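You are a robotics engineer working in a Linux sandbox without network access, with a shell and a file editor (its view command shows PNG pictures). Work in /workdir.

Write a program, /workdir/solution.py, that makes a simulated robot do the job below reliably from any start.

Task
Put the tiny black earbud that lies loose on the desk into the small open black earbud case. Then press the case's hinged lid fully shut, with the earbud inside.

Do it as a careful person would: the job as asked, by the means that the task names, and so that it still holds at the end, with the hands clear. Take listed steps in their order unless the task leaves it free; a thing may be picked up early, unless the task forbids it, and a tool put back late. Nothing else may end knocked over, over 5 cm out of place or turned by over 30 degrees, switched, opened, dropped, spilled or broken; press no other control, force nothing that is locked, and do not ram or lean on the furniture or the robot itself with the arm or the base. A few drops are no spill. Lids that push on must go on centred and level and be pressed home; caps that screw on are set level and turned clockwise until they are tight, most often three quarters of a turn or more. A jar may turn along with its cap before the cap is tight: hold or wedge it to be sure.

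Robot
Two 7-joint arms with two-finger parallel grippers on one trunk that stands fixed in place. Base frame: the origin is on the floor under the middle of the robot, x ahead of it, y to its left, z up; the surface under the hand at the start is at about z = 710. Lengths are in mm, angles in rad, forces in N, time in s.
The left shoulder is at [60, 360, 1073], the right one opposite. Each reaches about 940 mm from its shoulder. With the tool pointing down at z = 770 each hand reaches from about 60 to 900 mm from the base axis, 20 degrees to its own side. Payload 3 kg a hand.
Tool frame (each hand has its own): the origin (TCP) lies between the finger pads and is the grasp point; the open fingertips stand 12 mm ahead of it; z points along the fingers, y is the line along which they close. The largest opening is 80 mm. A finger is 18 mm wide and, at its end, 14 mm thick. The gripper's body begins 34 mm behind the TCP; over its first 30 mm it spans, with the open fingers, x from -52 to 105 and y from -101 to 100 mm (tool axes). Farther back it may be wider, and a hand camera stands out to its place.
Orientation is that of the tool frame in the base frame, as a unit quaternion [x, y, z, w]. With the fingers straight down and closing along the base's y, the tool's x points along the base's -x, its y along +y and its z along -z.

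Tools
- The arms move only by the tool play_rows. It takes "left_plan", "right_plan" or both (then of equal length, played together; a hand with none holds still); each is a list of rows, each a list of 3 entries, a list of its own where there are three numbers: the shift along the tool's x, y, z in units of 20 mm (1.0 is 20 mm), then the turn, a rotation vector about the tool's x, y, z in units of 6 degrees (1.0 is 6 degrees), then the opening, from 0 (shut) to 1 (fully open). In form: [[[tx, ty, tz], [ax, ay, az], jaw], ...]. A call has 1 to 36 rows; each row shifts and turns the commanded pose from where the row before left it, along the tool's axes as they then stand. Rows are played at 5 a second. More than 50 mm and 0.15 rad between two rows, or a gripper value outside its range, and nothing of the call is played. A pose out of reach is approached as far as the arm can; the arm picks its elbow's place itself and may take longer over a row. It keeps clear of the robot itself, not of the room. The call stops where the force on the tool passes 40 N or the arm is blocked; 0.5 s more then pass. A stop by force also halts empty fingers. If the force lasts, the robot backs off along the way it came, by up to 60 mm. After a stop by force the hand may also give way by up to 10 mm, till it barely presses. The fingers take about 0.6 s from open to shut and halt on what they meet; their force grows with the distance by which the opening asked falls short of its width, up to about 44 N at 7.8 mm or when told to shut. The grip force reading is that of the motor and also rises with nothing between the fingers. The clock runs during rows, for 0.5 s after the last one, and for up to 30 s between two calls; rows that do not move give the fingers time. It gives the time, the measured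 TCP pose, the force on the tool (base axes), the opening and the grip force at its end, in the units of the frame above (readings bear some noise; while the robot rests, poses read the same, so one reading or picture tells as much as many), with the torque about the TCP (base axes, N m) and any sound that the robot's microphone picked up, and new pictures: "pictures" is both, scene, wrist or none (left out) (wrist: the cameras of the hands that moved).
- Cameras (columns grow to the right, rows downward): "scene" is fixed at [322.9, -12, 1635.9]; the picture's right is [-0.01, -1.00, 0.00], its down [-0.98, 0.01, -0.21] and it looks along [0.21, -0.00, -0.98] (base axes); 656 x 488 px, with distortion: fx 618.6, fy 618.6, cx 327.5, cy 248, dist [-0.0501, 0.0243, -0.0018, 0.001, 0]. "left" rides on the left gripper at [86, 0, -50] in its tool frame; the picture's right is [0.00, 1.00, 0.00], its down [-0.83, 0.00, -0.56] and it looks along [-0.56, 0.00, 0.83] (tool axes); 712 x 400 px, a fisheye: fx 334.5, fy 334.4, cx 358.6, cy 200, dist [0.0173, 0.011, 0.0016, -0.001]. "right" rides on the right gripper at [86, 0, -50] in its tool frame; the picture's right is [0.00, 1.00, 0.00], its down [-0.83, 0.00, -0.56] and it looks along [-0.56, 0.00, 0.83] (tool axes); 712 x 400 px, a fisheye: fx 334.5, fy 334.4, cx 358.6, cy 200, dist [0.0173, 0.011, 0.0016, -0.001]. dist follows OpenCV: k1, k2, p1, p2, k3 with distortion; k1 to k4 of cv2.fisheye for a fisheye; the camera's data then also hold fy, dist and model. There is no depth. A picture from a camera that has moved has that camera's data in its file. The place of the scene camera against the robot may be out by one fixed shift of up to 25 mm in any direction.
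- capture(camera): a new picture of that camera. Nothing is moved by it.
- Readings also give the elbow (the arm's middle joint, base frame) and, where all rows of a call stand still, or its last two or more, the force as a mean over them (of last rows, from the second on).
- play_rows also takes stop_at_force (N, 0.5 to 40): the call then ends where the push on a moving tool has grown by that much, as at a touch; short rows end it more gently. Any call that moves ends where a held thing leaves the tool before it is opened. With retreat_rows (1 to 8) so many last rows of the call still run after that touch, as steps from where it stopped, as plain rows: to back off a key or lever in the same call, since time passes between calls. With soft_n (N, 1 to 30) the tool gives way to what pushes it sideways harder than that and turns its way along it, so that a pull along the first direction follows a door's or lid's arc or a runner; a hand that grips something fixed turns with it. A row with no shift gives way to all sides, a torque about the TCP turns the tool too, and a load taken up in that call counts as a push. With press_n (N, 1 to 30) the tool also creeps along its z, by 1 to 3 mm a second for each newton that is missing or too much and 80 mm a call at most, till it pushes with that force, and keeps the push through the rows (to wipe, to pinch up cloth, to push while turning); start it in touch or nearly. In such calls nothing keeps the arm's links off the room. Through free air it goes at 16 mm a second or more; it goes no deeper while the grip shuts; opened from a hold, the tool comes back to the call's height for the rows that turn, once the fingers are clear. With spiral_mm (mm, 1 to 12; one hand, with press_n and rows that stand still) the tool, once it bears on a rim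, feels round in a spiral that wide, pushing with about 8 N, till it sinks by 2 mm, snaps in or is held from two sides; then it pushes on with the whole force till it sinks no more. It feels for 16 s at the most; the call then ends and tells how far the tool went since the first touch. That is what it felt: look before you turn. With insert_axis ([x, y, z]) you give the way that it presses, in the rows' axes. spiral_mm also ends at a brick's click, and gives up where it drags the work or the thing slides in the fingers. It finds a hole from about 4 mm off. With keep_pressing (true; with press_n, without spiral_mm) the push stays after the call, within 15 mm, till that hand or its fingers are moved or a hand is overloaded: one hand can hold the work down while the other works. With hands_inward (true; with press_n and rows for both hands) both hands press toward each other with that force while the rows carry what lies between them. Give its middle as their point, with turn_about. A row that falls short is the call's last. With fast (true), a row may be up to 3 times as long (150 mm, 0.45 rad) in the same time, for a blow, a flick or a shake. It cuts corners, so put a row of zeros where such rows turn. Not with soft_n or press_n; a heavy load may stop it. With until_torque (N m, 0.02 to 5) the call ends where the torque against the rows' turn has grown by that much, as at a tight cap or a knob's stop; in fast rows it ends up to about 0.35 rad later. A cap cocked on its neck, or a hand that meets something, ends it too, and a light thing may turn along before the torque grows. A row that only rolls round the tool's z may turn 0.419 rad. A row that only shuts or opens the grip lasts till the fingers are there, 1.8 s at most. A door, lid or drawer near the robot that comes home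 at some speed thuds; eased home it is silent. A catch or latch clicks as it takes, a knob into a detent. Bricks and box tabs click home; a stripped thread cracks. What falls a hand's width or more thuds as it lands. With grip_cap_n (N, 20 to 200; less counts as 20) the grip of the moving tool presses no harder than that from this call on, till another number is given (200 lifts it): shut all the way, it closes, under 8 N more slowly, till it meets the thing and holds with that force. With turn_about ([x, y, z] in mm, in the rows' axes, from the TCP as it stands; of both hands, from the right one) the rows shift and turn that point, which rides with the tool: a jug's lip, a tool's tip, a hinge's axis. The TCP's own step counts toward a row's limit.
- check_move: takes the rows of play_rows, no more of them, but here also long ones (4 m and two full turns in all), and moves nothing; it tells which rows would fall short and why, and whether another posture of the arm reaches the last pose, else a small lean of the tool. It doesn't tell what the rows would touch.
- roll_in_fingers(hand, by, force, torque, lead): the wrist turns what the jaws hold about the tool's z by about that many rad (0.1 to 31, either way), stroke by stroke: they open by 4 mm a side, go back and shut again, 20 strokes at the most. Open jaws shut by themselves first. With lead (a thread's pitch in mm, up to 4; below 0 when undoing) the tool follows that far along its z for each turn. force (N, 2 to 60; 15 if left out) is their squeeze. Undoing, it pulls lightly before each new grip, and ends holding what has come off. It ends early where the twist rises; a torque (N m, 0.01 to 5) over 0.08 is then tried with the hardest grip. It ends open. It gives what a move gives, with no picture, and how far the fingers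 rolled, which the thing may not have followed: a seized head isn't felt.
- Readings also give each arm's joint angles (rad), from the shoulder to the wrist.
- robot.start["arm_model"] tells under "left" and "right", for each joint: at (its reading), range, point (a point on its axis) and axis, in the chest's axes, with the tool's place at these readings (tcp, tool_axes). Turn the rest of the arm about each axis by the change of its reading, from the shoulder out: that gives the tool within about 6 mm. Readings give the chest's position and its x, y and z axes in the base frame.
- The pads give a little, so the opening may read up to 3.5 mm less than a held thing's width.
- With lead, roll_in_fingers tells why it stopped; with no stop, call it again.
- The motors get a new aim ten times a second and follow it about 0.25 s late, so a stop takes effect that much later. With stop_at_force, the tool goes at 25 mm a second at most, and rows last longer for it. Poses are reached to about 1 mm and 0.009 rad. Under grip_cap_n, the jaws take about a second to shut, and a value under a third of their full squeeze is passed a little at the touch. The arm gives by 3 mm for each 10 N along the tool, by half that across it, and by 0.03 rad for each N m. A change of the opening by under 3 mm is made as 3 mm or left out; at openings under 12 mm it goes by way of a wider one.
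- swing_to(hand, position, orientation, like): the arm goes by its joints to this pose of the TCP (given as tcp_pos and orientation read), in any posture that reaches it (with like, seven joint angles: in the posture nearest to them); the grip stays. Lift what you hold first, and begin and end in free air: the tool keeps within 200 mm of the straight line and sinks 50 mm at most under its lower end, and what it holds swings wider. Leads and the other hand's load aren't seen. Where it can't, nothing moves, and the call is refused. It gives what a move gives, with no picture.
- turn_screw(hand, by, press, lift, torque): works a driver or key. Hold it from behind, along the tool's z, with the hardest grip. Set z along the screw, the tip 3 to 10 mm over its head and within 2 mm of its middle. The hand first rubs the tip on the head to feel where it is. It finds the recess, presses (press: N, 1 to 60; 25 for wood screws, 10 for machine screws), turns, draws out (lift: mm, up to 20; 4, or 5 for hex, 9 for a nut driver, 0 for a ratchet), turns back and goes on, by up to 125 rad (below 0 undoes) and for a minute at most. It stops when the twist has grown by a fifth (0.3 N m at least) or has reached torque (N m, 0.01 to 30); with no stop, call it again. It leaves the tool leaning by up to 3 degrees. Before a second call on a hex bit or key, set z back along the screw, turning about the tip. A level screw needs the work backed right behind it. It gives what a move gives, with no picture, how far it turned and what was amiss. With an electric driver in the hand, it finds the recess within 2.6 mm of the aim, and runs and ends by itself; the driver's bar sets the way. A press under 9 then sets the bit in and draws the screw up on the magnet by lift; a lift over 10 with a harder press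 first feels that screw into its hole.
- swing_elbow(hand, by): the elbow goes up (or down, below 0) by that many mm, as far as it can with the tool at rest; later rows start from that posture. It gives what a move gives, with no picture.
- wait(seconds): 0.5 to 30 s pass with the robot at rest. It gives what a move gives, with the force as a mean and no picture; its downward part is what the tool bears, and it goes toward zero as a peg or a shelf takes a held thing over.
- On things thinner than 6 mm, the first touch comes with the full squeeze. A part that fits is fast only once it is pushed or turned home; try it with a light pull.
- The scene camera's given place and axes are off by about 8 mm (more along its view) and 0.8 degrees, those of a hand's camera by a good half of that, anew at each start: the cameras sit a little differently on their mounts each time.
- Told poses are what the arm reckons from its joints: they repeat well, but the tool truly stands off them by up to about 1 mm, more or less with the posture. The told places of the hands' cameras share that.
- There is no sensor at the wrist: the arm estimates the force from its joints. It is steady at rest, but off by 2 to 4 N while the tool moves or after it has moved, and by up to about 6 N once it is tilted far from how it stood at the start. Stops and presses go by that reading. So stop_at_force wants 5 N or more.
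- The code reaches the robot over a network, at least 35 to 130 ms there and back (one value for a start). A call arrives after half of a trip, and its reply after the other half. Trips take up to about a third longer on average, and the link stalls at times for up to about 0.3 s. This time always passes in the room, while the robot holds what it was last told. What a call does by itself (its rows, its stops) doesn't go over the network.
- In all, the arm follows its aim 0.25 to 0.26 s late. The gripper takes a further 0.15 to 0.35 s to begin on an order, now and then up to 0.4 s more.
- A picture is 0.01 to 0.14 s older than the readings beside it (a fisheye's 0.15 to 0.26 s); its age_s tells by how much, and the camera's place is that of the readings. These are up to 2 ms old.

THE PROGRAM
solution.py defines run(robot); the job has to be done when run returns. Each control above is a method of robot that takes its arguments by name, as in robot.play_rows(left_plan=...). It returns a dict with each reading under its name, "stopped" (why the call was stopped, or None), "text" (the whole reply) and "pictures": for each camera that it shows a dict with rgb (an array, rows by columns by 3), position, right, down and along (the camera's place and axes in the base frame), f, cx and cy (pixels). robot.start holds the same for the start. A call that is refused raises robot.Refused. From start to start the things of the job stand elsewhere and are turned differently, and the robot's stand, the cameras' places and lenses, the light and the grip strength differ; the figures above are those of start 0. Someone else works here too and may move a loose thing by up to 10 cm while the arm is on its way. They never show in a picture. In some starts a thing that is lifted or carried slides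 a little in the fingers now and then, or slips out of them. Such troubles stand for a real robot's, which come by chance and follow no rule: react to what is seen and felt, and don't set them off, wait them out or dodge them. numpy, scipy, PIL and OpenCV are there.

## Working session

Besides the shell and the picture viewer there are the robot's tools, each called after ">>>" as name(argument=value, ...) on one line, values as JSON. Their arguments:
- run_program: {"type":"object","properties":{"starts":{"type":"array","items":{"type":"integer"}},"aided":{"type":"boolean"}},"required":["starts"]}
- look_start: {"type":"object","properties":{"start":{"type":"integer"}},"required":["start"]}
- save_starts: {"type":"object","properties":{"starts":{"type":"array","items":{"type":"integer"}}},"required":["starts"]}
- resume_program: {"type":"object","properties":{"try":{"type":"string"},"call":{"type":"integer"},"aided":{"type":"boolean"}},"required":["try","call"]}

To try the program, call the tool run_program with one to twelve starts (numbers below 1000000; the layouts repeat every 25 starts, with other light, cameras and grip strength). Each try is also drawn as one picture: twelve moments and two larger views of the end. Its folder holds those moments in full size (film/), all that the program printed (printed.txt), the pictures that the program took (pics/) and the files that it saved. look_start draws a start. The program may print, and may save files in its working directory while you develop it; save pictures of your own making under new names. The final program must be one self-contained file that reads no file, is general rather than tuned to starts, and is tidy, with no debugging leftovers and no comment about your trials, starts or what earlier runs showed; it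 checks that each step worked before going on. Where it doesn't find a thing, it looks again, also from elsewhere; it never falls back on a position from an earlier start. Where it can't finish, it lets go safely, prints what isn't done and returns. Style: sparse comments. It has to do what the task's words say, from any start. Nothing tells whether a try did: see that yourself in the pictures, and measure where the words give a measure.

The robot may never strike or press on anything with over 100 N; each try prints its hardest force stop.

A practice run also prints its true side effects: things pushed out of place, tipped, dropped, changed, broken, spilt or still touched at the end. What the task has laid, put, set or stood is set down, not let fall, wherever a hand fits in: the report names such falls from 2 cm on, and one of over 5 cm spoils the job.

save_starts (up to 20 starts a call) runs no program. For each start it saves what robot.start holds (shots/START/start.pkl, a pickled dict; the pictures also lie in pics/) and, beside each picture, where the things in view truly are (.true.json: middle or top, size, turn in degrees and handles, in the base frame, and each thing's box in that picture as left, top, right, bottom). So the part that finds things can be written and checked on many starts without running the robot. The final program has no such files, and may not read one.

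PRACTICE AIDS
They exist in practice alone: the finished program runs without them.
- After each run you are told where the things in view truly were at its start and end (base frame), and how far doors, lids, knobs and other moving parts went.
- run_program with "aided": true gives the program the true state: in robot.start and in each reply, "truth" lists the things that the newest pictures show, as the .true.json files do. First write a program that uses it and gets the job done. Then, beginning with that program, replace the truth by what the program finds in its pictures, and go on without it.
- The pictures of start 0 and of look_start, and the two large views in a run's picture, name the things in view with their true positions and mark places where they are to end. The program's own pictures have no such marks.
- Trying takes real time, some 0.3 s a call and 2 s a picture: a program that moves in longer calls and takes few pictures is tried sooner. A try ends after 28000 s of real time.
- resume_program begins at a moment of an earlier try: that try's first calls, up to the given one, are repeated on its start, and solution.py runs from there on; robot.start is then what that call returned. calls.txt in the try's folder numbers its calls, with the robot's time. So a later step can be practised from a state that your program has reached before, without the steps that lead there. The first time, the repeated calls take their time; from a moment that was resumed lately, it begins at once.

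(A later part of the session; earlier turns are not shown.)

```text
truly, at the start (base frame, mm): earbud middle [582.0, 105.0, 716.0], turned -162.0 degrees; earbud case middle [503.0, 17.0, 720.0], turned -82.0 degrees; earbud case lid middle [530.0, 21.0, 747.0], turned to 100.0 degrees (shut 0.0, open 100.0); microphone mute button middle [571.0, 140.0, 893.0], slid to -0.0 (shut 0.0, open 2.0); microphone middle [564.0, 124.0, 860.0], turned to -0.0 degrees (shut -10.0, open 45.0); microphone forearm middle [656.0, 240.0, 884.0], turned to -0.0 degrees (shut -40.0, open 60.0); microphone arm middle [585.0, 246.0, 813.0], turned to 0.0 degrees (shut -50.0, open 15.0); tick key middle [632.0, -294.0, 733.0], slid to -0.0 (shut 0.0, open 3.0); tab key middle [613.0, -298.0, 732.0], slid to -0.0 (shut 0.0, open 3.0); esc key middle [651.0, -294.0, 734.0], slid to -0.0 (shut 0.0, open 3.0); one key middle [632.0, -313.0, 733.0], slid to -0.0 (shut 0.0, open 3.0); caps key middle [594.0, -301.0, 731.0], slid to -0.0 (shut 0.0, open 3.0); function one key middle [651.0, -313.0, 734.0], slid to -0.0 (shut 0.0, open 3.0); q key middle [613.0, -322.0, 732.0], slid to -0.0 (shut 0.0, open 3.0); two key middle [632.0, -332.0, 733.0], slid to -0.0 (shut 0.0, open 3.0); left shift key middle [575.0, -305.0, 730.0], slid to -0.0 (shut 0.0, open 3.0)
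truly, at the end (base frame, mm): earbud middle [519.0, 19.0, 720.0], turned 18.0 degrees; earbud case middle [514.0, 16.0, 720.0], turned -72.0 degrees; earbud case lid middle [514.0, 16.0, 736.0], turned to -0.0 degrees (shut 0.0, open 100.0); aluminium wrist rest middle [493.0, -440.0, 722.0], turned -90.0 degrees; microphone arm middle [585.0, 246.0, 813.0], turned to 0.0 degrees (shut -50.0, open 15.0); microphone forearm middle [656.0, 240.0, 884.0], turned to -0.0 degrees (shut -40.0, open 60.0); space key middle [556.0, -415.0, 729.0], slid to -0.0 (shut 0.0, open 3.0); right alt key middle [556.0, -484.0, 729.0], slid to -0.0 (shut 0.0, open 3.0); fn key middle [556.0, -503.0, 729.0], slid to -0.0 (shut 0.0, open 3.0); microphone mute button middle [571.0, 140.0, 893.0], slid to -0.0 (shut 0.0, open 2.0); m key middle [575.0, -450.0, 730.0], slid to -0.0 (shut 0.0, open 3.0); n key middle [575.0, -431.0, 730.0], slid to -0.0 (shut 0.0, open 3.0); right ctrl key middle [556.0, -522.0, 729.0], slid to -0.0 (shut 0.0, open 3.0); comma key middle [575.0, -469.0, 730.0], slid to -0.0 (shut 0.0, open 3.0); b key middle [575.0, -412.0, 730.0], slid to -0.0 (shut 0.0, open 3.0); dot key middle [575.0, -488.0, 730.0], slid to -0.0 (shut 0.0, open 3.0)
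truly, parts that move: earbud case lid turns from 0 (shut) to 100 (open) degrees: 100 at the start, -0 to 100 on the way, -0 at the end; microphone mute button slides from 0 (shut) to 2 (open) mm: -0 at the start, -0 to -0 on the way, -0 at the end; microphone turns from -10 (shut) to 45 (open) degrees: -0 at the start, -0 to -0 on the way, -0 at the end; microphone forearm turns from -40 (shut) to 60 (open) degrees: -0 at the start, -0 to -0 on the way, -0 at the end; microphone arm turns from -50 (shut) to 15 (open) degrees: 0 at the start, 0 to 0 on the way, 0 at the end; tick key slides from 0 (shut) to 3 (open) mm: -0 at the start, -0 to -0 on the way, -0 at the end; tab key slides from 0 (shut) to 3 (open) mm: -0 at the start, -0 to -0 on the way, -0 at the end; esc key slides from 0 (shut) to 3 (open) mm: -0 at the start, -0 to -0 on the way, -0 at the end
Done: the earbud is in the case and the lid is shut.

start 624: the program ran to its end; ended at 179 s after 71 calls; force stops 0; side effects: none; picture: runs/050_start624/film.png
truly, at the start (base frame, mm): earbud middle [576.0, -40.0, 716.0], turned -55.0 degrees; earbud case middle [505.0, -117.0, 720.0], turned -12.0 degrees; earbud case lid middle [511.0, -90.0, 747.0], turned to 100.0 degrees (shut 0.0, open 100.0); microphone mute button middle [571.0, 90.0, 893.0], slid to -0.0 (shut 0.0, open 2.0); microphone middle [564.0, 74.0, 860.0], turned to -0.0 degrees (shut -10.0, open 45.0); microphone forearm middle [656.0, 190.0, 884.0], turned to -0.0 degrees (shut -40.0, open 60.0); microphone arm middle [585.0, 196.0, 813.0], turned to 0.0 degrees (shut -50.0, open 15.0); sys key middle [556.0, -370.0, 729.0], slid to -0.0 (shut 0.0, open 3.0); left alt key middle [556.0, -393.0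, 729.0], slid to -0.0 (shut 0.0, open 3.0); left ctrl key middle [556.0, -346.0, 729.0], slid to -0.0 (shut 0.0, open 3.0); z key middle [575.0, -386.0, 730.0], slid to -0.0 (shut 0.0, open 3.0); left shift key middle [575.0, -355.0, 730.0], slid to -0.0 (shut 0.0, open 3.0); x key middle [575.0, -405.0, 730.0], slid to -0.0 (shut 0.0, open 3.0); a key middle [594.0, -377.0, 731.0], slid to -0.0 (shut 0.0, open 3.0); c key middle [575.0, -424.0, 730.0], slid to -0.0 (shut 0.0, open 3.0); caps key middle [594.0, -351.0, 731.0], slid to -0.0 (shut 0.0, open 3.0)
truly, at the end (base frame, mm): earbud middle [507.0, -107.0, 720.0], turned -101.0 degrees; earbud case middle [507.0, -112.0, 720.0], turned -11.0 degrees; earbud case lid middle [507.0, -112.0, 736.0], turned to -0.0 degrees (shut 0.0, open 100.0); aluminium wrist rest middle [493.0, -490.0, 722.0], turned -90.0 degrees; space key middle [556.0, -465.0, 729.0], slid to -0.0 (shut 0.0, open 3.0); left alt key middle [556.0, -394.0, 729.0], slid to -0.0 (shut 0.0, open 3.0); sys key middle [556.0, -370.0, 729.0], slid to -0.0 (shut 0.0, open 3.0); v key middle [575.0, -443.0, 730.0], slid to -0.0 (shut 0.0, open 3.0); c key middle [575.0, -424.0, 730.0], slid to -0.0 (shut 0.0, open 3.0); b key middle [575.0, -462.0, 730.0], slid to -0.0 (shut 0.0, open 3.0); x key middle [575.0, -405.0, 730.0], slid to -0.0 (shut 0.0, open 3.0); n key middle [575.0, -481.0, 730.0], slid to -0.0 (shut 0.0, open 3.0); right alt key middle [556.0, -534.0, 729.0], slid to -0.0 (shut 0.0, open 3.0); left ctrl key middle [556.0, -346.0, 729.0], slid to -0.0 (shut 0.0, open 3.0); z key middle [575.0, -386.0, 730.0], slid to -0.0 (shut 0.0, open 3.0); m key middle [575.0, -500.0, 730.0], slid to -0.0 (shut 0.0, open 3.0)
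truly, parts that move: earbud case lid turns from 0 (shut) to 100 (open) degrees: 100 at the start, -0 to 100 on the way, -0 at the end; microphone mute button slides from 0 (shut) to 2 (open) mm: -0 at the start, -0 to -0 on the way, -0 at the end; microphone turns from -10 (shut) to 45 (open) degrees: -0 at the start, -0 to -0 on the way, -0 at the end; microphone forearm turns from -40 (shut) to 60 (open) degrees: -0 at the start, -0 to -0 on the way, -0 at the end; microphone arm turns from -50 (shut) to 15 (open) degrees: 0 at the start, 0 to 0 on the way, 0 at the end; sys key slides from 0 (shut) to 3 (open) mm: -0 at the start, -0 to -0 on the way, -0 at the end; left alt key slides from 0 (shut) to 3 (open) mm: -0 at the start, -0 to -0 on the way, -0 at the end; left ctrl key slides from 0 (shut) to 3 (open) mm: -0 at the start, -0 to -0 on the way, -0 at the end
Done: the earbud is in the case and the lid is shut.

start 601: the program ran to its end; ended at 373 s after 118 calls; force stops 0; side effects: none; picture: runs/050_start601/film.png
truly, at the start (base frame, mm): earbud middle [608.0, -72.0, 716.0], turned 69.0 degrees; earbud case middle [518.0, 112.0, 720.0], turned 79.0 degrees; earbud case lid middle [491.0, 117.0, 747.0], turned to 100.0 degrees (shut 0.0, open 100.0); microphone forearm middle [656.0, 240.0, 884.0], turned to -0.0 degrees (shut -40.0, open 60.0); microphone arm middle [585.0, 246.0, 813.0], turned to 0.0 degrees (shut -50.0, open 15.0); microphone mute button middle [571.0, 140.0, 893.0], slid to -0.0 (shut 0.0, open 2.0); microphone middle [564.0, 124.0, 860.0], turned to -0.0 degrees (shut -10.0, open 45.0); headset middle [650.0, 385.0, 801.0], turned -90.0 degrees; left ctrl key middle [556.0, -296.0, 729.0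], slid to -0.0 (shut 0.0, open 3.0); tab key middle [613.0, -298.0, 732.0], slid to -0.0 (shut 0.0, open 3.0); caps key middle [594.0, -301.0, 731.0], slid to -0.0 (shut 0.0, open 3.0); tick key middle [632.0, -294.0, 733.0], slid to -0.0 (shut 0.0, open 3.0); brown phone middle [807.0, -159.0, 828.0], turned 1.0 degrees; left shift key middle [575.0, -305.0, 730.0], slid to -0.0 (shut 0.0, open 3.0); esc key middle [651.0, -294.0, 734.0], slid to -0.0 (shut 0.0, open 3.0); one key middle [632.0, -313.0, 733.0], slid to -0.0 (shut 0.0, open 3.0)
truly, at the end (base frame, mm): earbud case middle [497.0, 97.0, 720.0], turned 89.0 degrees; earbud case lid middle [497.0, 97.0, 736.0], turned to 0.1 degrees (shut 0.0, open 100.0); aluminium wrist rest middle [493.0, -440.0, 722.0], turned -90.0 degrees; microphone arm middle [585.0, 246.0, 813.0], turned to 0.0 degrees (shut -50.0, open 15.0); microphone forearm middle [656.0, 240.0, 884.0], turned to -0.0 degrees (shut -40.0, open 60.0); space key middle [556.0, -415.0, 729.0], slid to -0.0 (shut 0.0, open 3.0); right alt key middle [556.0, -484.0, 729.0], slid to -0.0 (shut 0.0, open 3.0); fn key middle [556.0, -503.0, 729.0], slid to -0.0 (shut 0.0, open 3.0); microphone mute button middle [571.0, 140.0, 893.0], slid to -0.0 (shut 0.0, open 2.0); n key middle [575.0, -431.0, 730.0], slid to -0.0 (shut 0.0, open 3.0); m key middle [575.0, -450.0, 730.0], slid to -0.0 (shut 0.0, open 3.0); right ctrl key middle [556.0, -522.0, 729.0], slid to -0.0 (shut 0.0, open 3.0); b key middle [575.0, -412.0, 730.0], slid to -0.0 (shut 0.0, open 3.0); comma key middle [575.0, -469.0, 730.0], slid to -0.0 (shut 0.0, open 3.0); v key middle [575.0, -393.0, 730.0], slid to -0.0 (shut 0.0, open 3.0); dot key middle [575.0, -488.0, 730.0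], slid to -0.0 (shut 0.0, open 3.0)
truly, parts that move: earbud case lid turns from 0 (shut) to 100 (open) degrees: 100 at the start, -0 to 100 on the way, 0.1 at the end; microphone forearm turns from -40 (shut) to 60 (open) degrees: -0 at the start, -0 to -0 on the way, -0 at the end; microphone arm turns from -50 (shut) to 15 (open) degrees: 0 at the start, 0 to 0 on the way, 0 at the end; microphone mute button slides from 0 (shut) to 2 (open) mm: -0 at the start, -0 to -0 on the way, -0 at the end; microphone turns from -10 (shut) to 45 (open) degrees: -0 at the start, -0 to -0 on the way, -0 at the end; left ctrl key slides from 0 (shut) to 3 (open) mm: -0 at the start, -0 to -0 on the way, -0 at the end; tab key slides from 0 (shut) to 3 (open) mm: -0 at the start, -0 to -0 on the way, -0 at the end; caps key slides from 0 (shut) to 3 (open) mm: -0 at the start, -0 to -0 on the way, -0 at the end
Trying again: the case is not seen where it was.
Done: the earbud is in the case and the lid is shut.

start 605: the program ran to its end; ended at 265 s after 89 calls; force stops 0; side effects: none; picture: runs/050_start605/film.png
truly, at the start (base frame, mm): earbud middle [822.0, 67.0, 716.0], turned -27.0 degrees; earbud case middle [846.0, -5.0, 720.0], turned 106.0 degrees; earbud case lid middle [820.0, -13.0, 747.0], turned to 100.0 degrees (shut 0.0, open 100.0); microphone mute button middle [871.0, 141.0, 893.0], slid to -0.0 (shut 0.0, open 2.0); microphone middle [864.0, 124.0, 860.0], turned to -0.0 degrees (shut -10.0, open 45.0); microphone arm middle [885.0, 246.0, 813.0], turned to 0.0 degrees (shut -50.0, open 15.0); microphone forearm middle [956.0, 240.0, 884.0], turned to -0.0 degrees (shut -40.0, open 60.0); headset middle [950.0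, 385.0, 801.0], turned -90.0 degrees; left ctrl key middle [856.0, -296.0, 729.0], slid to -0.0 (shut 0.0, open 3.0); sys key middle [856.0, -320.0, 729.0], slid to -0.0 (shut 0.0, open 3.0)
truly, at the end (base frame, mm): earbud case middle [808.0, -24.0, 720.0], turned 108.0 degrees; earbud case lid middle [808.0, -24.0, 736.0], turned to -0.0 degrees (shut 0.0, open 100.0)
truly, parts that move: earbud case lid turns from 0 (shut) to 100 (open) degrees: 100 at the start, -0 to 100 on the way, -0 at the end; microphone mute button slides from 0 (shut) to 2 (open) mm: -0 at the start, -0 to -0 on the way, -0 at the end; microphone turns from -10 (shut) to 45 (open) degrees: -0 at the start, -0 to -0 on the way, -0 at the end; microphone arm turns from -50 (shut) to 15 (open) degrees: 0 at the start, 0 to 0 on the way, 0 at the end; microphone forearm turns from -40 (shut) to 60 (open) degrees: -0 at the start, -0 to -0 on the way, -0 at the end; left ctrl key slides from 0 (shut) to 3 (open) mm: -0 at the start, -0 to -0 on the way, -0 at the end; sys key slides from 0 (shut) to 3 (open) mm: -0 at the start, -0 to -0 on the way, -0 at the end; left shift key slides from 0 (shut) to 3 (open) mm: -0 at the start, -0 to -0 on the way, -0 at the end
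Trying again: the case is not seen where it was.
Done: the earbud is in the case and the lid is shut.

start 607: the program ran to its end; ended at 229 s after 78 calls; force stops 0; side effects: none; picture: runs/050_start607/film.png
truly, at the start (base frame, mm): earbud middle [683.0, 115.0, 716.0], turned -28.0 degrees; earbud case middle [608.0, 5.0, 720.0], turned -133.0 degrees; earbud case lid middle [628.0, -14.0, 747.0], turned to 100.0 degrees (shut 0.0, open 100.0); microphone forearm middle [656.0, 290.0, 884.0], turned to -0.0 degrees (shut -40.0, open 60.0); microphone mute button middle [571.0, 190.0, 893.0], slid to -0.0 (shut 0.0, open 2.0); microphone middle [564.0, 174.0, 860.0], turned to -0.0 degrees (shut -10.0, open 45.0); microphone arm middle [585.0, 296.0, 813.0], turned to 0.0 degrees (shut -50.0, open 15.0); left ctrl key middle [556.0, -246.0, 729.0], slid to -0.0 (shut 0.0, open 3.0); left shift key middle [575.0, -255.0, 730.0], slid to -0.0 (shut 0.0, open 3.0); caps key middle [594.0, -251.0, 731.0], slid to -0.0 (shut 0.0, open 3.0); sys key middle [556.0, -270.0, 729.0], slid to -0.0 (shut 0.0, open 3.0); tab key middle [613.0, -248.0, 732.0], slid to -0.0 (shut 0.0, open 3.0); headset middle [650.0, 435.0, 801.0], turned -90.0 degrees; tick key middle [632.0, -244.0, 733.0], slid to -0.0 (shut 0.0, open 3.0); a key middle [594.0, -277.0, 731.0], slid to -0.0 (shut 0.0, open 3.0); z key middle [575.0, -286.0, 730.0], slid to -0.0 (shut 0.0, open 3.0)
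truly, at the end (base frame, mm): earbud middle [620.0, -7.0, 720.0], turned 140.0 degrees; earbud case middle [616.0, -3.0, 720.0], turned -133.0 degrees; earbud case lid middle [616.0, -3.0, 736.0], turned to -0.0 degrees (shut 0.0, open 100.0); microphone arm middle [585.0, 296.0, 813.0], turned to 0.0 degrees (shut -50.0, open 15.0); microphone mute button middle [571.0, 190.0, 893.0], slid to -0.0 (shut 0.0, open 2.0); microphone forearm middle [656.0, 290.0, 884.0], turned to -0.0 degrees (shut -40.0, open 60.0); aluminium wrist rest middle [493.0, -390.0, 722.0], turned -90.0 degrees; microphone middle [564.0, 174.0, 860.0], turned to -0.0 degrees (shut -10.0, open 45.0); right alt key middle [556.0, -434.0, 729.0], slid to -0.0 (shut 0.0, open 3.0); fn key middle [556.0, -453.0, 729.0], slid to -0.0 (shut 0.0, open 3.0); right ctrl key middle [556.0, -472.0, 729.0], slid to -0.0 (shut 0.0, open 3.0); left key middle [556.0, -491.0, 729.0], slid to -0.0 (shut 0.0, open 3.0); down key middle [556.0, -510.0, 729.0], slid to -0.0 (shut 0.0, open 3.0); space key middle [556.0, -365.0, 729.0], slid to -0.0 (shut 0.0, open 3.0); dot key middle [575.0, -438.0, 730.0], slid to -0.0 (shut 0.0, open 3.0); slash key middle [575.0, -457.0, 730.0], slid to -0.0 (shut 0.0, open 3.0)
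truly, parts that move: earbud case lid turns from 0 (shut) to 100 (open) degrees: 100 at the start, -0 to 100 on the way, -0 at the end; microphone forearm turns from -40 (shut) to 60 (open) degrees: -0 at the start, -0 to -0 on the way, -0 at the end; microphone mute button slides from 0 (shut) to 2 (open) mm: -0 at the start, -0 to -0 on the way, -0 at the end; microphone turns from -10 (shut) to 45 (open) degrees: -0 at the start, -0 to -0 on the way, -0 at the end; microphone arm turns from -50 (shut) to 15 (open) degrees: 0 at the start, 0 to 0 on the way, 0 at the end; left ctrl key slides from 0 (shut) to 3 (open) mm: -0 at the start, -0 to -0 on the way, -0 at the end; left shift key slides from 0 (shut) to 3 (open) mm: -0 at the start, -0 to -0 on the way, -0 at the end; caps key slides from 0 (shut) to 3 (open) mm: -0 at the start, -0 to -0 on the way, -0 at the end
Done: the earbud is in the case and the lid is shut.

start 608: the program ran to its end; ended at 236 s after 80 calls; force stops 0; side effects: none; picture: runs/050_start608/film.png
truly, at the start (base frame, mm): earbud middle [696.0, -9.0, 716.0], turned -33.0 degrees; earbud case middle [595.0, 70.0, 720.0], turned 139.0 degrees; earbud case lid middle [577.0, 49.0, 747.0], turned to 100.0 degrees (shut 0.0, open 100.0); microphone mute button middle [621.0, 141.0, 893.0], slid to -0.0 (shut 0.0, open 2.0); microphone middle [614.0, 124.0, 860.0], turned to -0.0 degrees (shut -10.0, open 45.0); microphone arm middle [635.0, 246.0, 813.0], turned to 0.0 degrees (shut -50.0, open 15.0); microphone forearm middle [706.0, 240.0, 884.0], turned to -0.0 degrees (shut -40.0, open 60.0); left ctrl key middle [606.0, -296.0, 729.0], slid to -0.0 (shut 0.0, open 3.0); sys key middle [606.0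, -320.0, 729.0], slid to -0.0 (shut 0.0, open 3.0); left shift key middle [625.0, -305.0, 730.0], slid to -0.0 (shut 0.0, open 3.0); caps key middle [644.0, -301.0, 731.0], slid to -0.0 (shut 0.0, open 3.0); left alt key middle [606.0, -343.0, 729.0], slid to -0.0 (shut 0.0, open 3.0); z key middle [625.0, -336.0, 730.0], slid to -0.0 (shut 0.0, open 3.0); tab key middle [663.0, -298.0, 732.0], slid to -0.0 (shut 0.0, open 3.0); a key middle [644.0, -327.0, 731.0], slid to -0.0 (shut 0.0, open 3.0); x key middle [625.0, -355.0, 730.0], slid to -0.0 (shut 0.0, open 3.0)
truly, at the end (base frame, mm): earbud case middle [620.0, 45.0, 720.0], turned 128.0 degrees; earbud case lid middle [620.0, 45.0, 736.0], turned to 0.1 degrees (shut 0.0, open 100.0); aluminium wrist rest middle [543.0, -440.0, 722.0], turned -90.0 degrees; microphone arm middle [635.0, 246.0, 813.0], turned to 0.0 degrees (shut -50.0, open 15.0); space key middle [606.0, -415.0, 729.0], slid to -0.0 (shut 0.0, open 3.0); right alt key middle [606.0, -483.0, 729.0], slid to -0.0 (shut 0.0, open 3.0); fn key middle [606.0, -502.0, 729.0], slid to -0.0 (shut 0.0, open 3.0); right ctrl key middle [606.0, -521.0, 729.0], slid to -0.0 (shut 0.0, open 3.0); n key middle [625.0, -431.0, 730.0], slid to -0.0 (shut 0.0, open 3.0); m key middle [625.0, -450.0, 730.0], slid to -0.0 (shut 0.0, open 3.0); microphone mute button middle [621.0, 141.0, 893.0], slid to -0.0 (shut 0.0, open 2.0); microphone forearm middle [706.0, 240.0, 884.0], turned to -0.0 degrees (shut -40.0, open 60.0); b key middle [625.0, -412.0, 730.0], slid to -0.0 (shut 0.0, open 3.0); comma key middle [625.0, -469.0, 730.0], slid to -0.0 (shut 0.0, open 3.0); left alt key middle [606.0, -343.0, 729.0], slid to -0.0 (shut 0.0, open 3.0); v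 key middle [625.0, -393.0, 730.0], slid to -0.0 (shut 0.0, open 3.0)
truly, parts that move: earbud case lid turns from 0 (shut) to 100 (open) degrees: 100 at the start, -0 to 100 on the way, 0.1 at the end; microphone mute button slides from 0 (shut) to 2 (open) mm: -0 at the start, -0 to -0 on the way, -0 at the end; microphone turns from -10 (shut) to 45 (open) degrees: -0 at the start, -0 to -0 on the way, -0 at the end; microphone arm turns from -50 (shut) to 15 (open) degrees: 0 at the start, 0 to 0 on the way, 0 at the end; microphone forearm turns from -40 (shut) to 60 (open) degrees: -0 at the start, -0 to -0 on the way, -0 at the end; left ctrl key slides from 0 (shut) to 3 (open) mm: -0 at the start, -0 to -0 on the way, -0 at the end; sys key slides from 0 (shut) to 3 (open) mm: -0 at the start, -0 to -0 on the way, -0 at the end; left shift key slides from 0 (shut) to 3 (open) mm: -0 at the start, -0 to -0 on the way, -0 at the end
Done: the earbud is in the case and the lid is shut.

start 611: the program ran to its end; ended at 309 s after 97 calls; force stops 0; side effects: none; picture: runs/050_start611/film.png
truly, at the start (base frame, mm): earbud middle [605.0, -28.0, 716.0], turned -177.0 degrees; earbud case middle [525.0, 127.0, 720.0], turned -171.0 degrees; earbud case lid middle [529.0, 100.0, 747.0], turned to 100.0 degrees (shut 0.0, open 100.0); microphone forearm middle [656.0, 240.0, 884.0], turned to -0.0 degrees (shut -40.0, open 60.0); microphone mute button middle [571.0, 140.0, 893.0], slid to -0.0 (shut 0.0, open 2.0); microphone arm middle [585.0, 246.0, 813.0], turned to 0.0 degrees (shut -50.0, open 15.0); microphone middle [564.0, 124.0, 860.0], turned to -0.0 degrees (shut -10.0, open 45.0); headset middle [650.0,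 385.0, 801.0], turned -90.0 degrees; left ctrl key middle [556.0, -296.0, 729.0], slid to -0.0 (shut 0.0, open 3.0); steel tumbler middle [761.0, 6.0, 796.0], turned -90.0 degrees; left shift key middle [575.0, -305.0, 730.0], slid to -0.0 (shut 0.0, open 3.0); caps key middle [594.0, -301.0, 731.0], slid to -0.0 (shut 0.0, open 3.0); sys key middle [556.0, -320.0, 729.0], slid to -0.0 (shut 0.0, open 3.0); tab key middle [613.0, -298.0, 732.0], slid to -0.0 (shut 0.0, open 3.0); brown phone middle [807.0, -159.0, 828.0], turned 1.0 degrees; tick key middle [632.0, -294.0, 733.0], slid to -0.0 (shut 0.0, open 3.0)
truly, at the end (base frame, mm): earbud case middle [506.0, 114.0, 720.0], turned -154.0 degrees; earbud case lid middle [506.0, 114.0, 736.0], turned to -0.0 degrees (shut 0.0, open 100.0); aluminium wrist rest middle [493.0, -440.0, 722.0], turned -90.0 degrees; microphone arm middle [585.0, 246.0, 813.0], turned to 0.0 degrees (shut -50.0, open 15.0); microphone forearm middle [656.0, 240.0, 884.0], turned to -0.0 degrees (shut -40.0, open 60.0); space key middle [556.0, -415.0, 729.0], slid to -0.0 (shut 0.0, open 3.0); right alt key middle [556.0, -484.0, 729.0], slid to -0.0 (shut 0.0, open 3.0); fn key middle [556.0, -503.0, 729.0], slid to -0.0 (shut 0.0, open 3.0); microphone mute button middle [571.0, 140.0, 893.0], slid to -0.0 (shut 0.0, open 2.0); n key middle [575.0, -431.0, 730.0], slid to -0.0 (shut 0.0, open 3.0); m key middle [575.0, -450.0, 730.0], slid to -0.0 (shut 0.0, open 3.0); b key middle [575.0, -412.0, 730.0], slid to -0.0 (shut 0.0, open 3.0); right ctrl key middle [556.0, -522.0, 729.0], slid to -0.0 (shut 0.0, open 3.0); comma key middle [575.0, -469.0, 730.0], slid to -0.0 (shut 0.0, open 3.0); v key middle [575.0, -393.0, 730.0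], slid to -0.0 (shut 0.0, open 3.0); dot key middle [575.0, -488.0, 730.0], slid to -0.0 (shut 0.0, open 3.0)
truly, parts that move: earbud case lid turns from 0 (shut) to 100 (open) degrees: 100 at the start, -0 to 100 on the way, -0 at the end; microphone forearm turns from -40 (shut) to 60 (open) degrees: -0 at the start, -0 to -0 on the way, -0 at the end; microphone mute button slides from 0 (shut) to 2 (open) mm: -0 at the start, -0 to -0 on the way, -0 at the end; microphone arm turns from -50 (shut) to 15 (open) degrees: 0 at the start, 0 to 0 on the way, 0 at the end; microphone turns from -10 (shut) to 45 (open) degrees: -0 at the start, -0 to -0 on the way, -0 at the end; left ctrl key slides from 0 (shut) to 3 (open) mm: -0 at the start, -0 to -0 on the way, -0 at the end; left shift key slides from 0 (shut) to 3 (open) mm: -0 at the start, -0 to -0 on the way, -0 at the end; caps key slides from 0 (shut) to 3 (open) mm: -0 at the start, -0 to -0 on the way, -0 at the end
Trying again: the case is not seen where it was.
Trying again: the case is not seen where it was.
Done: the earbud is in the case and the lid is shut.

start 616: the program ran to its end; ended at 218 s after 80 calls; force stops 0; side effects: none; picture: runs/050_start616/film.png
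truly, at the start (base frame, mm): earbud middle [690.0, -16.0, 716.0], turned 174.0 degrees; earbud case middle [628.0, 112.0, 720.0], turned -113.0 degrees; earbud case lid middle [653.0, 101.0, 747.0], turned to 100.0 degrees (shut 0.0, open 100.0); microphone mute button middle [671.0, 141.0, 893.0], slid to -0.0 (shut 0.0, open 2.0); microphone forearm middle [756.0, 240.0, 884.0], turned to -0.0 degrees (shut -40.0, open 60.0); microphone arm middle [685.0, 246.0, 813.0], turned to 0.0 degrees (shut -50.0, open 15.0); microphone middle [664.0, 124.0, 860.0], turned to -0.0 degrees (shut -10.0, open 45.0); headset middle [750.0, 385.0, 801.0], turned -90.0 degrees; left ctrl key middle [656.0, -296.0, 729.0], slid to -0.0 (shut 0.0, open 3.0); left shift key middle [675.0, -305.0, 730.0], slid to -0.0 (shut 0.0, open 3.0); caps key middle [694.0, -301.0, 731.0], slid to -0.0 (shut 0.0, open 3.0); sys key middle [656.0, -320.0, 729.0], slid to -0.0 (shut 0.0, open 3.0); tab key middle [713.0, -298.0, 732.0], slid to -0.0 (shut 0.0, open 3.0); tick key middle [732.0, -293.0, 733.0], slid to -0.0 (shut 0.0, open 3.0); steel tumbler middle [861.0, 6.0, 796.0], turned -90.0 degrees; a key middle [694.0, -327.0, 731.0], slid to -0.0 (shut 0.0, open 3.0)
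truly, at the end (base frame, mm): earbud middle [613.0, 83.0, 720.0], turned 77.0 degrees; earbud case middle [606.0, 86.0, 720.0], turned -103.0 degrees; earbud case lid middle [606.0, 86.0, 736.0], turned to -0.0 degrees (shut 0.0, open 100.0); aluminium wrist rest middle [593.0, -440.0, 722.0], turned -90.0 degrees; space key middle [656.0, -415.0, 729.0], slid to -0.0 (shut 0.0, open 3.0); right alt key middle [656.0, -483.0, 729.0], slid to -0.0 (shut 0.0, open 3.0); microphone arm middle [685.0, 246.0, 813.0], turned to 0.0 degrees (shut -50.0, open 15.0); fn key middle [656.0, -502.0, 729.0], slid to -0.0 (shut 0.0, open 3.0); right ctrl key middle [656.0, -521.0, 729.0], slid to -0.0 (shut 0.0, open 3.0); left alt key middle [656.0, -343.0, 729.0], slid to -0.0 (shut 0.0, open 3.0); m key middle [675.0, -450.0, 730.0], slid to -0.0 (shut 0.0, open 3.0); left key middle [656.0, -540.0, 729.0], slid to -0.0 (shut 0.0, open 3.0); n key middle [675.0, -431.0, 730.0], slid to -0.0 (shut 0.0, open 3.0)
truly, parts that move: earbud case lid turns from 0 (shut) to 100 (open) degrees: 100 at the start, -0 to 100 on the way, -0 at the end; microphone mute button slides from 0 (shut) to 2 (open) mm: -0 at the start, -0 to -0 on the way, -0 at the end; microphone forearm turns from -40 (shut) to 60 (open) degrees: -0 at the start, -0 to -0 on the way, -0 at the end; microphone arm turns from -50 (shut) to 15 (open) degrees: 0 at the start, 0 to 0 on the way, 0 at the end; microphone turns from -10 (shut) to 45 (open) degrees: -0 at the start, -0 to -0 on the way, -0 at the end; left ctrl key slides from 0 (shut) to 3 (open) mm: -0 at the start, -0 to -0 on the way, -0 at the end; left shift key slides from 0 (shut) to 3 (open) mm: -0 at the start, -0 to -0 on the way, -0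 at the end; caps key slides from 0 (shut) to 3 (open) mm: -0 at the start, -0 to -0 on the way, -0 at the end
Trying again: the case is not seen where it was.
Done: the earbud is in the case and the lid is shut.

start 617: the program ran to its end; ended at 224 s after 82 calls; force stops 0; side effects: none; picture: runs/050_start617/film.png
truly, at the start (base frame, mm): earbud middle [309.0, 120.0, 716.0], turned -55.0 degrees; earbud case middle [398.0, -37.0, 720.0], turned 104.0 degrees; earbud case lid middle [371.0, -44.0, 747.0], turned to 100.0 degrees (shut 0.0, open 100.0); microphone forearm middle [456.0, 240.0, 884.0], turned to -0.0 degrees (shut -40.0, open 60.0); brown phone middle [607.0, -159.0, 828.0], turned 1.0 degrees; small monitor middle [628.0, -418.0, 846.0], turned to -0.0 degrees (shut 0.0, open 20.0); lantern dial middle [772.0, 199.0, 848.0], turned to 120.0 degrees (shut 0.0, open 180.0); lantern handle middle [772.0, 199.0, 836.0], turned to 0.0 degrees (shut -80.0, open 80.0); wide monitor middle [745.0, -424.0, 1135.0], turned to 0.0 degrees (shut -5.0, open 5.0); microphone mute button middle [371.0, 140.0, 893.0], slid to -0.0 (shut 0.0, open 2.0); microphone arm middle [385.0, 246.0, 813.0], turned to 0.0 degrees (shut -50.0, open 15.0); esc key middle [451.0, -294.0, 734.0], slid to -0.0 (shut 0.0, open 3.0); function one key middle [451.0, -313.0, 734.0], slid to -0.0 (shut 0.0, open 3.0); function two key middle [451.0, -332.0, 734.0], slid to -0.0 (shut 0.0, open 3.0); microphone middle [364.0, 124.0, 860.0], turned to -0.0 degrees (shut -10.0, open 45.0); tick key middle [432.0, -294.0, 733.0], slid to -0.0 (shut 0.0, open 3.0)
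truly, at the end (base frame, mm): earbud case middle [387.0, -40.0, 720.0], turned 98.0 degrees; earbud case lid middle [387.0, -40.0, 736.0], turned to -0.0 degrees (shut 0.0, open 100.0); j key middle [394.0, -441.0, 731.0], slid to -0.0 (shut 0.0, open 3.0); u key middle [413.0, -436.0, 732.0], slid to -0.0 (shut 0.0, open 3.0); h key middle [394.0, -422.0, 731.0], slid to -0.0 (shut 0.0, open 3.0); k key middle [394.0, -460.0, 731.0], slid to -0.0 (shut 0.0, open 3.0); n key middle [375.0, -431.0, 730.0], slid to -0.0 (shut 0.0, open 3.0); i key middle [413.0, -455.0, 732.0], slid to -0.0 (shut 0.0, open 3.0); m key middle [375.0, -450.0, 730.0], slid to -0.0 (shut 0.0, open 3.0); y key middle [413.0, -417.0, 732.0], slid to -0.0 (shut 0.0, open 3.0); b key middle [375.0, -412.0, 730.0], slid to -0.0 (shut 0.0, open 3.0); comma key middle [375.0, -469.0, 730.0], slid to -0.0 (shut 0.0, open 3.0); eight key middle [432.0, -446.0, 733.0], slid to -0.0 (shut 0.0, open 3.0); g key middle [394.0, -403.0, 731.0], slid to -0.0 (shut 0.0, open 3.0); o key middle [413.0, -474.0, 732.0], slid to -0.0 (shut 0.0, open 3.0); seven key middle [432.0, -427.0, 733.0], slid to -0.0 (shut 0.0, open 3.0)
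truly, parts that move: earbud case lid turns from 0 (shut) to 100 (open) degrees: 100 at the start, -0 to 100 on the way, -0 at the end; microphone forearm turns from -40 (shut) to 60 (open) degrees: -0 at the start, -0 to -0 on the way, -0 at the end; small monitor turns from 0 (shut) to 20 (open) degrees: -0 at the start, -0 to -0 on the way, -0 at the end; lantern dial turns from 0 (shut) to 180 (open) degrees: 120 at the start, 120 to 120 on the way, 120 at the end; lantern handle turns from -80 (shut) to 80 (open) degrees: 0 at the start, 0 to 0 on the way, 0 at the end; wide monitor turns from -5 (shut) to 5 (open) degrees: 0 at the start, 0 to 0 on the way, 0 at the end; microphone mute button slides from 0 (shut) to 2 (open) mm: -0 at the start, -0 to -0 on the way, -0 at the end; microphone arm turns from -50 (shut) to 15 (open) degrees: 0 at the start, 0 to 0 on the way, 0 at the end
Done: the earbud is in the case and the lid is shut.
```

```bash
cd /workdir/dev; cat inside.py | head -40; python inside.py 050; cat ../runs/050_start621/calls.txt | cut -c1-150 | awk 'NR%1==0' | head -170
```

```text
"""For each run: the two wrist pictures round the first lid stroke, and the last. python dev/inside.py 030"""
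import sys,glob,cv2,numpy as np,os
ims=[]
for d in sorted(glob.glob(f'/workdir/runs/{sys.argv[1]}_*')):
    fs=[f for f in sorted(glob.glob(d+'/pics/*.png')) if 'scene' not in f and int(os.path.basename(f)[:3])]
    n=np.array([int(os.path.basename(f)[:3]) for f in fs]); k=int(np.argmax(np.diff(n)))
    for f in fs[k-1],fs[-1]:
        im=cv2.imread(f)[130:270,285:435].copy(); im=(255*(im/255)**.55).astype(np.uint8); im=cv2.resize(im,None,fx=1.4,fy=1.4,interpolation=cv2.INTER_CUBIC)
        cv2.putText(im,d.split('start')[-1]+' '+os.path.basename(f)[:3],(4,16),0,.5,(0,0,255),1); ims.append(im)
c=8; ims+=[0*ims[0]]*(-len(ims)%c)
cv2.imwrite('/workdir/dev_a.png',np.vstack([np.hstack(ims[i:i+c]) for i in range(0,len(ims),c)]))
1 2.8 s play_rows
2 4.6 s play_rows
3 7.5 s play_rows
4 8.6 s wait
5 8.7 s capture
6 14.7 s play_rows
7 15.7 s wait
8 15.8 s capture
9 19.5 s play_rows
10 20.5 s wait
11 20.6 s capture
12 57.6 s play_rows
13 58.7 s wait
14 58.8 s capture
15 59.9 s play_rows
16 61.2 s play_rows
17 63.3 s play_rows
18 67.3 s play_rows
19 68.4 s wait
20 68.5 s capture
21 92.7 s play_rows
22 93.7 s wait
23 93.8 s capture
24 94.9 s play_rows
25 96.3 s play_rows
26 98.7 s play_rows
27 102.7 s play_rows
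28 103.8 s wait
29 103.8 s capture
30 122.2 s play_rows
31 123.3 s wait
32 123.4 s capture
33 124.4 s play_rows
34 125.9 s play_rows
35 129.1 s play_rows
36 131.9 s play_rows
37 133.0 s wait
38 133.1 s capture
39 142.5 s play_rows
40 143.6 s wait
41 143.6 s capture
42 144.7 s play_rows
43 146.7 s play_rows
44 150.7 s play_rows
45 152.2 s play_rows
46 153.3 s wait
47 153.4 s capture
48 155.5 s play_rows
49 157.3 s play_rows
50 159.3 s play_rows
51 160.8 s play_rows
52 164.2 s play_rows
53 165.3 s wait
54 165.3 s capture
55 177.6 s play_rows
56 178.6 s wait
57 178.7 s capture
58 179.8 s play_rows
59 181.7 s play_rows
60 185.7 s play_rows
61 187.3 s play_rows
62 188.4 s wait
63 188.5 s capture
64 195.5 s play_rows
65 196.6 s wait
66 196.7 s capture
67 197.8 s play_rows
68 199.1 s play_rows
69 200.9 s play_rows
70 202.1 s play_rows
71 205.2 s play_rows
72 206.3 s wait
73 206.3 s capture
74 220.1 s play_rows
75 221.2 s wait
76 221.3 s capture
77 222.4 s play_rows
78 224.4 s play_rows
79 226.2 s play_rows
80 227.6 s play_rows
81 228.9 s play_rows
82 230.3 s play_rows
83 231.7 s play_rows
84 233.1 s play_rows
85 240.6 s play_rows
86 241.8 s play_rows
87 243.5 s play_rows
88 244.5 s wait
89 244.6 s capture
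90 252.5 s play_rows
91 253.6 s wait
92 253.7 s capture
93 254.7 s play_rows
94 258.3 s play_rows
95 259.5 s play_rows
96 262.1 s play_rows
97 263.2 s wait
98 263.3 s capture
99 273.5 s play_rows
100 279.1 s play_rows
101 280.1 s wait
102 280.2 s capture
103 287.9 s play_rows
104 288.9 s wait
105 289.0 s capture
106 301.8 s play_rows
107 303.4 s play_rows
108 311.6 s play_rows
109 312.7 s wait
110 312.8 s capture
111 313.8 s play_rows
112 316.1 s play_rows
113 319.3 s play_rows
114 322.5 s play_rows
115 323.6 s play_rows
116 325.6 s play_rows
117 327.4 s play_rows
118 329.3 s play_rows
119 330.4 s wait
120 330.4 s capture
121 361.8 s play_rows
122 363.0 s wait
123 363.1 s capture
124 364.2 s play_rows
125 366.4 s play_rows
126 369.6 s play_rows
127 372.2 s play_rows
128 373.4 s play_rows
129 375.3 s play_rows
130 377.1 s play_rows
131 379.0 s play_rows
132 380.1 s wait
133 380.1 s capture
134 397.4 s wait
135 398.4 s play_rows
136 399.4 s play_rows
137 400.5 s wait
138 400.6 s capture
139 417.7 s wait
140 418.7 s play_rows
141 419.7 s play_rows
142 420.8 s wait
143 420.9 s capture
144 438.2 s wait
145 439.1 s play_rows
146 440.2 s play_rows
147 441.3 s wait
148 441.4 s capture
149 459.4 s wait
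150 460.4 s play_rows
151 461.4 s play_rows
152 462.5 s wait
153 462.6 s capture
154 480.4 s wait
155 481.3 s play_rows
156 487.5 s play_rows
```

View /workdir/runs/050_start621/film.png

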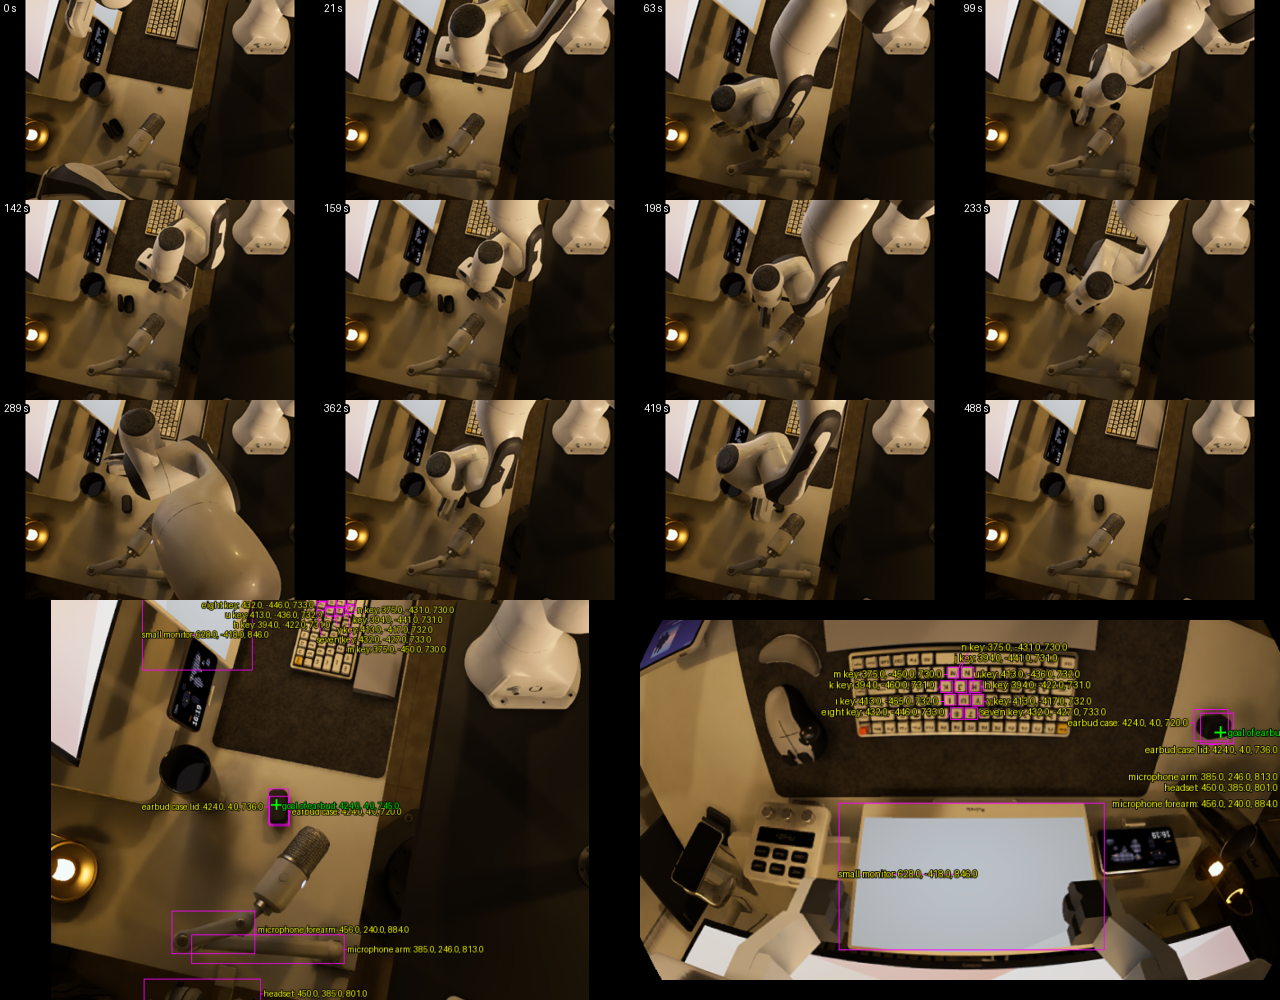

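```bash
cd /workdir; grep -n -A16 "def regrips" src_bak10/d_plan.py; grep -n -A12 "def put_back" src_bak10/e_job.py; cat dev/y4.py; cat dev/mf.py; ls runs/050_start621/pics | head -80 | tr '\n' ' '
```

```text
360:    def regrips(self, home):
361-        """Strokes that carry the case into the open, turned as it was at home, where any grip can be had."""
362-        bay = self.room.bay()
363-        spot, twist = combine(range(0, len(bay), 3), (0, -30, 30, -60, 60)).T
364-        goals = np.c_[bay[spot.astype(int)], home[3] + twist]
365-        return self.carries(goals, np.linalg.norm(goals[:, :2] - home[:2], axis=1) / 5 + np.abs(twist) / 2)
366-
367-    def workable(self, tight):
368-        """Whether what is left to do can be done with the case where it stands."""
369-        if self.bud is not None:
370-            kinds = [insert_strokes(pitch, 15, self.shallow) for pitch in PITCHES[PITCHES > -30]]
371-            strokes, cost = map(np.concatenate, zip(*kinds))
372-            good = cost < (45 if tight > GRAZING else BARRED)
373-            if not self.rank(attach(strokes[good], self.case), cost[good], tight=tight, count=1):
374-                return False
375-        return bool(self.shuts(tight=tight, count=1))
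376-
296:    def put_back(self):
297-        try:
298-            self.carry(Planner.returns)
299-        except OutOfReach:
300-            if self.regrips > 1:
301-                raise
302-            self.regrips += 1
303-            self.carry(Planner.regrips)
304-
305-    def recover(self):
306-        """Let go of anything but a well held earbud, back out, and trust no place."""
307-        self.shaken, way_back, self.way_back = False, self.way_back, None
308-        self.arm.rest()
from sim import *
def at(n,x,y,yaw):
    r,job=make(n); case,bud=job.truth; job.first=case.copy(); case[[0,1,3]]=x,y,yaw; return r,job
if __name__=='__main__':
    r,job=at(21,559,84,-25); job.find_desk(); job.calibrate(); print('bud',to_local(job.bud[:3],ROOM.corner),'case',to_local(job.case[:3],ROOM.corner))
    for arm in job.arms:
        p=job.planner(arm,daring=True)
        print(arm.side,'workable',[p.workable(t) for t in (12,7,3)],'shuts',len(p.shuts()),'ins',p.prospects().round(),'picks',len(p.picks()))
        along, length, direction = combine((-16, 16), range(30, 211, 15), range(-114, 115, 12)).T
        pulls = heading(p.case[3] + direction) * (np.sign(along) * length)[:, None]
        tracks=trailed(p.case,along,pulls); free=p.passable(tracks); print('free',free.sum(),'of',len(free),sorted(set(zip(along[free],direction[free]))))
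        for al in (-16,16):
            st,c=hook_strokes(al); st=attach(st,p.case); g=least(ROOM.gap,HAND,corners(st)).min(0); k=np.argsort(-g)[:5]; print(al,[(g[i].round(),st[i,1,3:5].round()) for i in k],len(p.rank(st,c)))
        print('pulls',len(p.pulls(arm,job.home,True)))
"""First-step feasibility with the case nudged at random: python mf.py seed0 seed1"""
from sim import *
def setup(seed):
    rng=np.random.default_rng(seed); n=seed%25; r,job=make(n); case,bud=job.truth; job.first=case.copy(); S['RANDOM']=np.random.default_rng(0); t0=case.copy()
    while True:
        case[:2]=t0[:2]+heading(rng.uniform(0,360))*rng.uniform(45,100); case[3]=t0[3]+rng.uniform(-25,25); R=38
        if ROOM.from_edge(case[:3])>R and ROOM.mat_gap(case[:3]+[0,0,1])>R-10 and ROOM.gap(case[None,:3]+[0,0,15])[0]>R and np.linalg.norm(case[:2]-bud[:2])>55: break
    return n,r,job
if __name__=='__main__':
  for seed in range(int(sys.argv[1]),int(sys.argv[2])):
    n,r,job=setup(seed); case=job.truth[0]
    loc=to_local(case[:3],ROOM.corner)
    if ROOM.sky(case[None])[0]>40 and case[0]<880: print(seed,'open',flush=True); continue
    job.find_desk(); job.calibrate(); t=time.time()
    ok=''
    if any(job.planner(a).workable(TIGHT) for a in job.arms): ok='work'
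    else:
        for a in job.arms:
            for d in (False,True):
                if not ok and job.planner(a,daring=d).pulls(job.arm,job.home,True): ok='pull'+'D'*d
    print(seed,ok or 'NONE',loc[:2].round(),'%.0f'%wrap(case[3]),'x%.0f'%case[0],'t%.0f'%(time.time()-t),flush=True)
000_left.json 000_left.png 000_right.json 000_right.png 000_scene.json 000_scene.png 006_right.json 006_right.png 010_right.json 010_right.png 014_right.json 014_right.png 018_right.json 018_right.png 026_right.json 026_right.png 030_right.json 030_right.png 037_right.json 037_right.png 041_right.json 041_right.png 048_right.json 048_right.png 052_right.json 052_right.png 059_right.json 059_right.png 067_right.json 067_right.png 071_right.json 071_right.png 078_right.json 078_right.png 081_right.json 081_right.png 089_right.json 089_right.png 093_right.json 093_right.png 107_right.json 107_right.png 111_right.json 111_right.png 117_right.json 117_right.png 122_left.json 122_left.png 126_left.json 126_left.png 132_right.json 132_right.png 143_right.json 143_right.png 147_right.json 147_right.png 157_right.json 157_right.png 163_right.json 163_right.png 169_right.json 169_right.png 175_right.json 175_right.png 180_right.json 180_right.png 
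```

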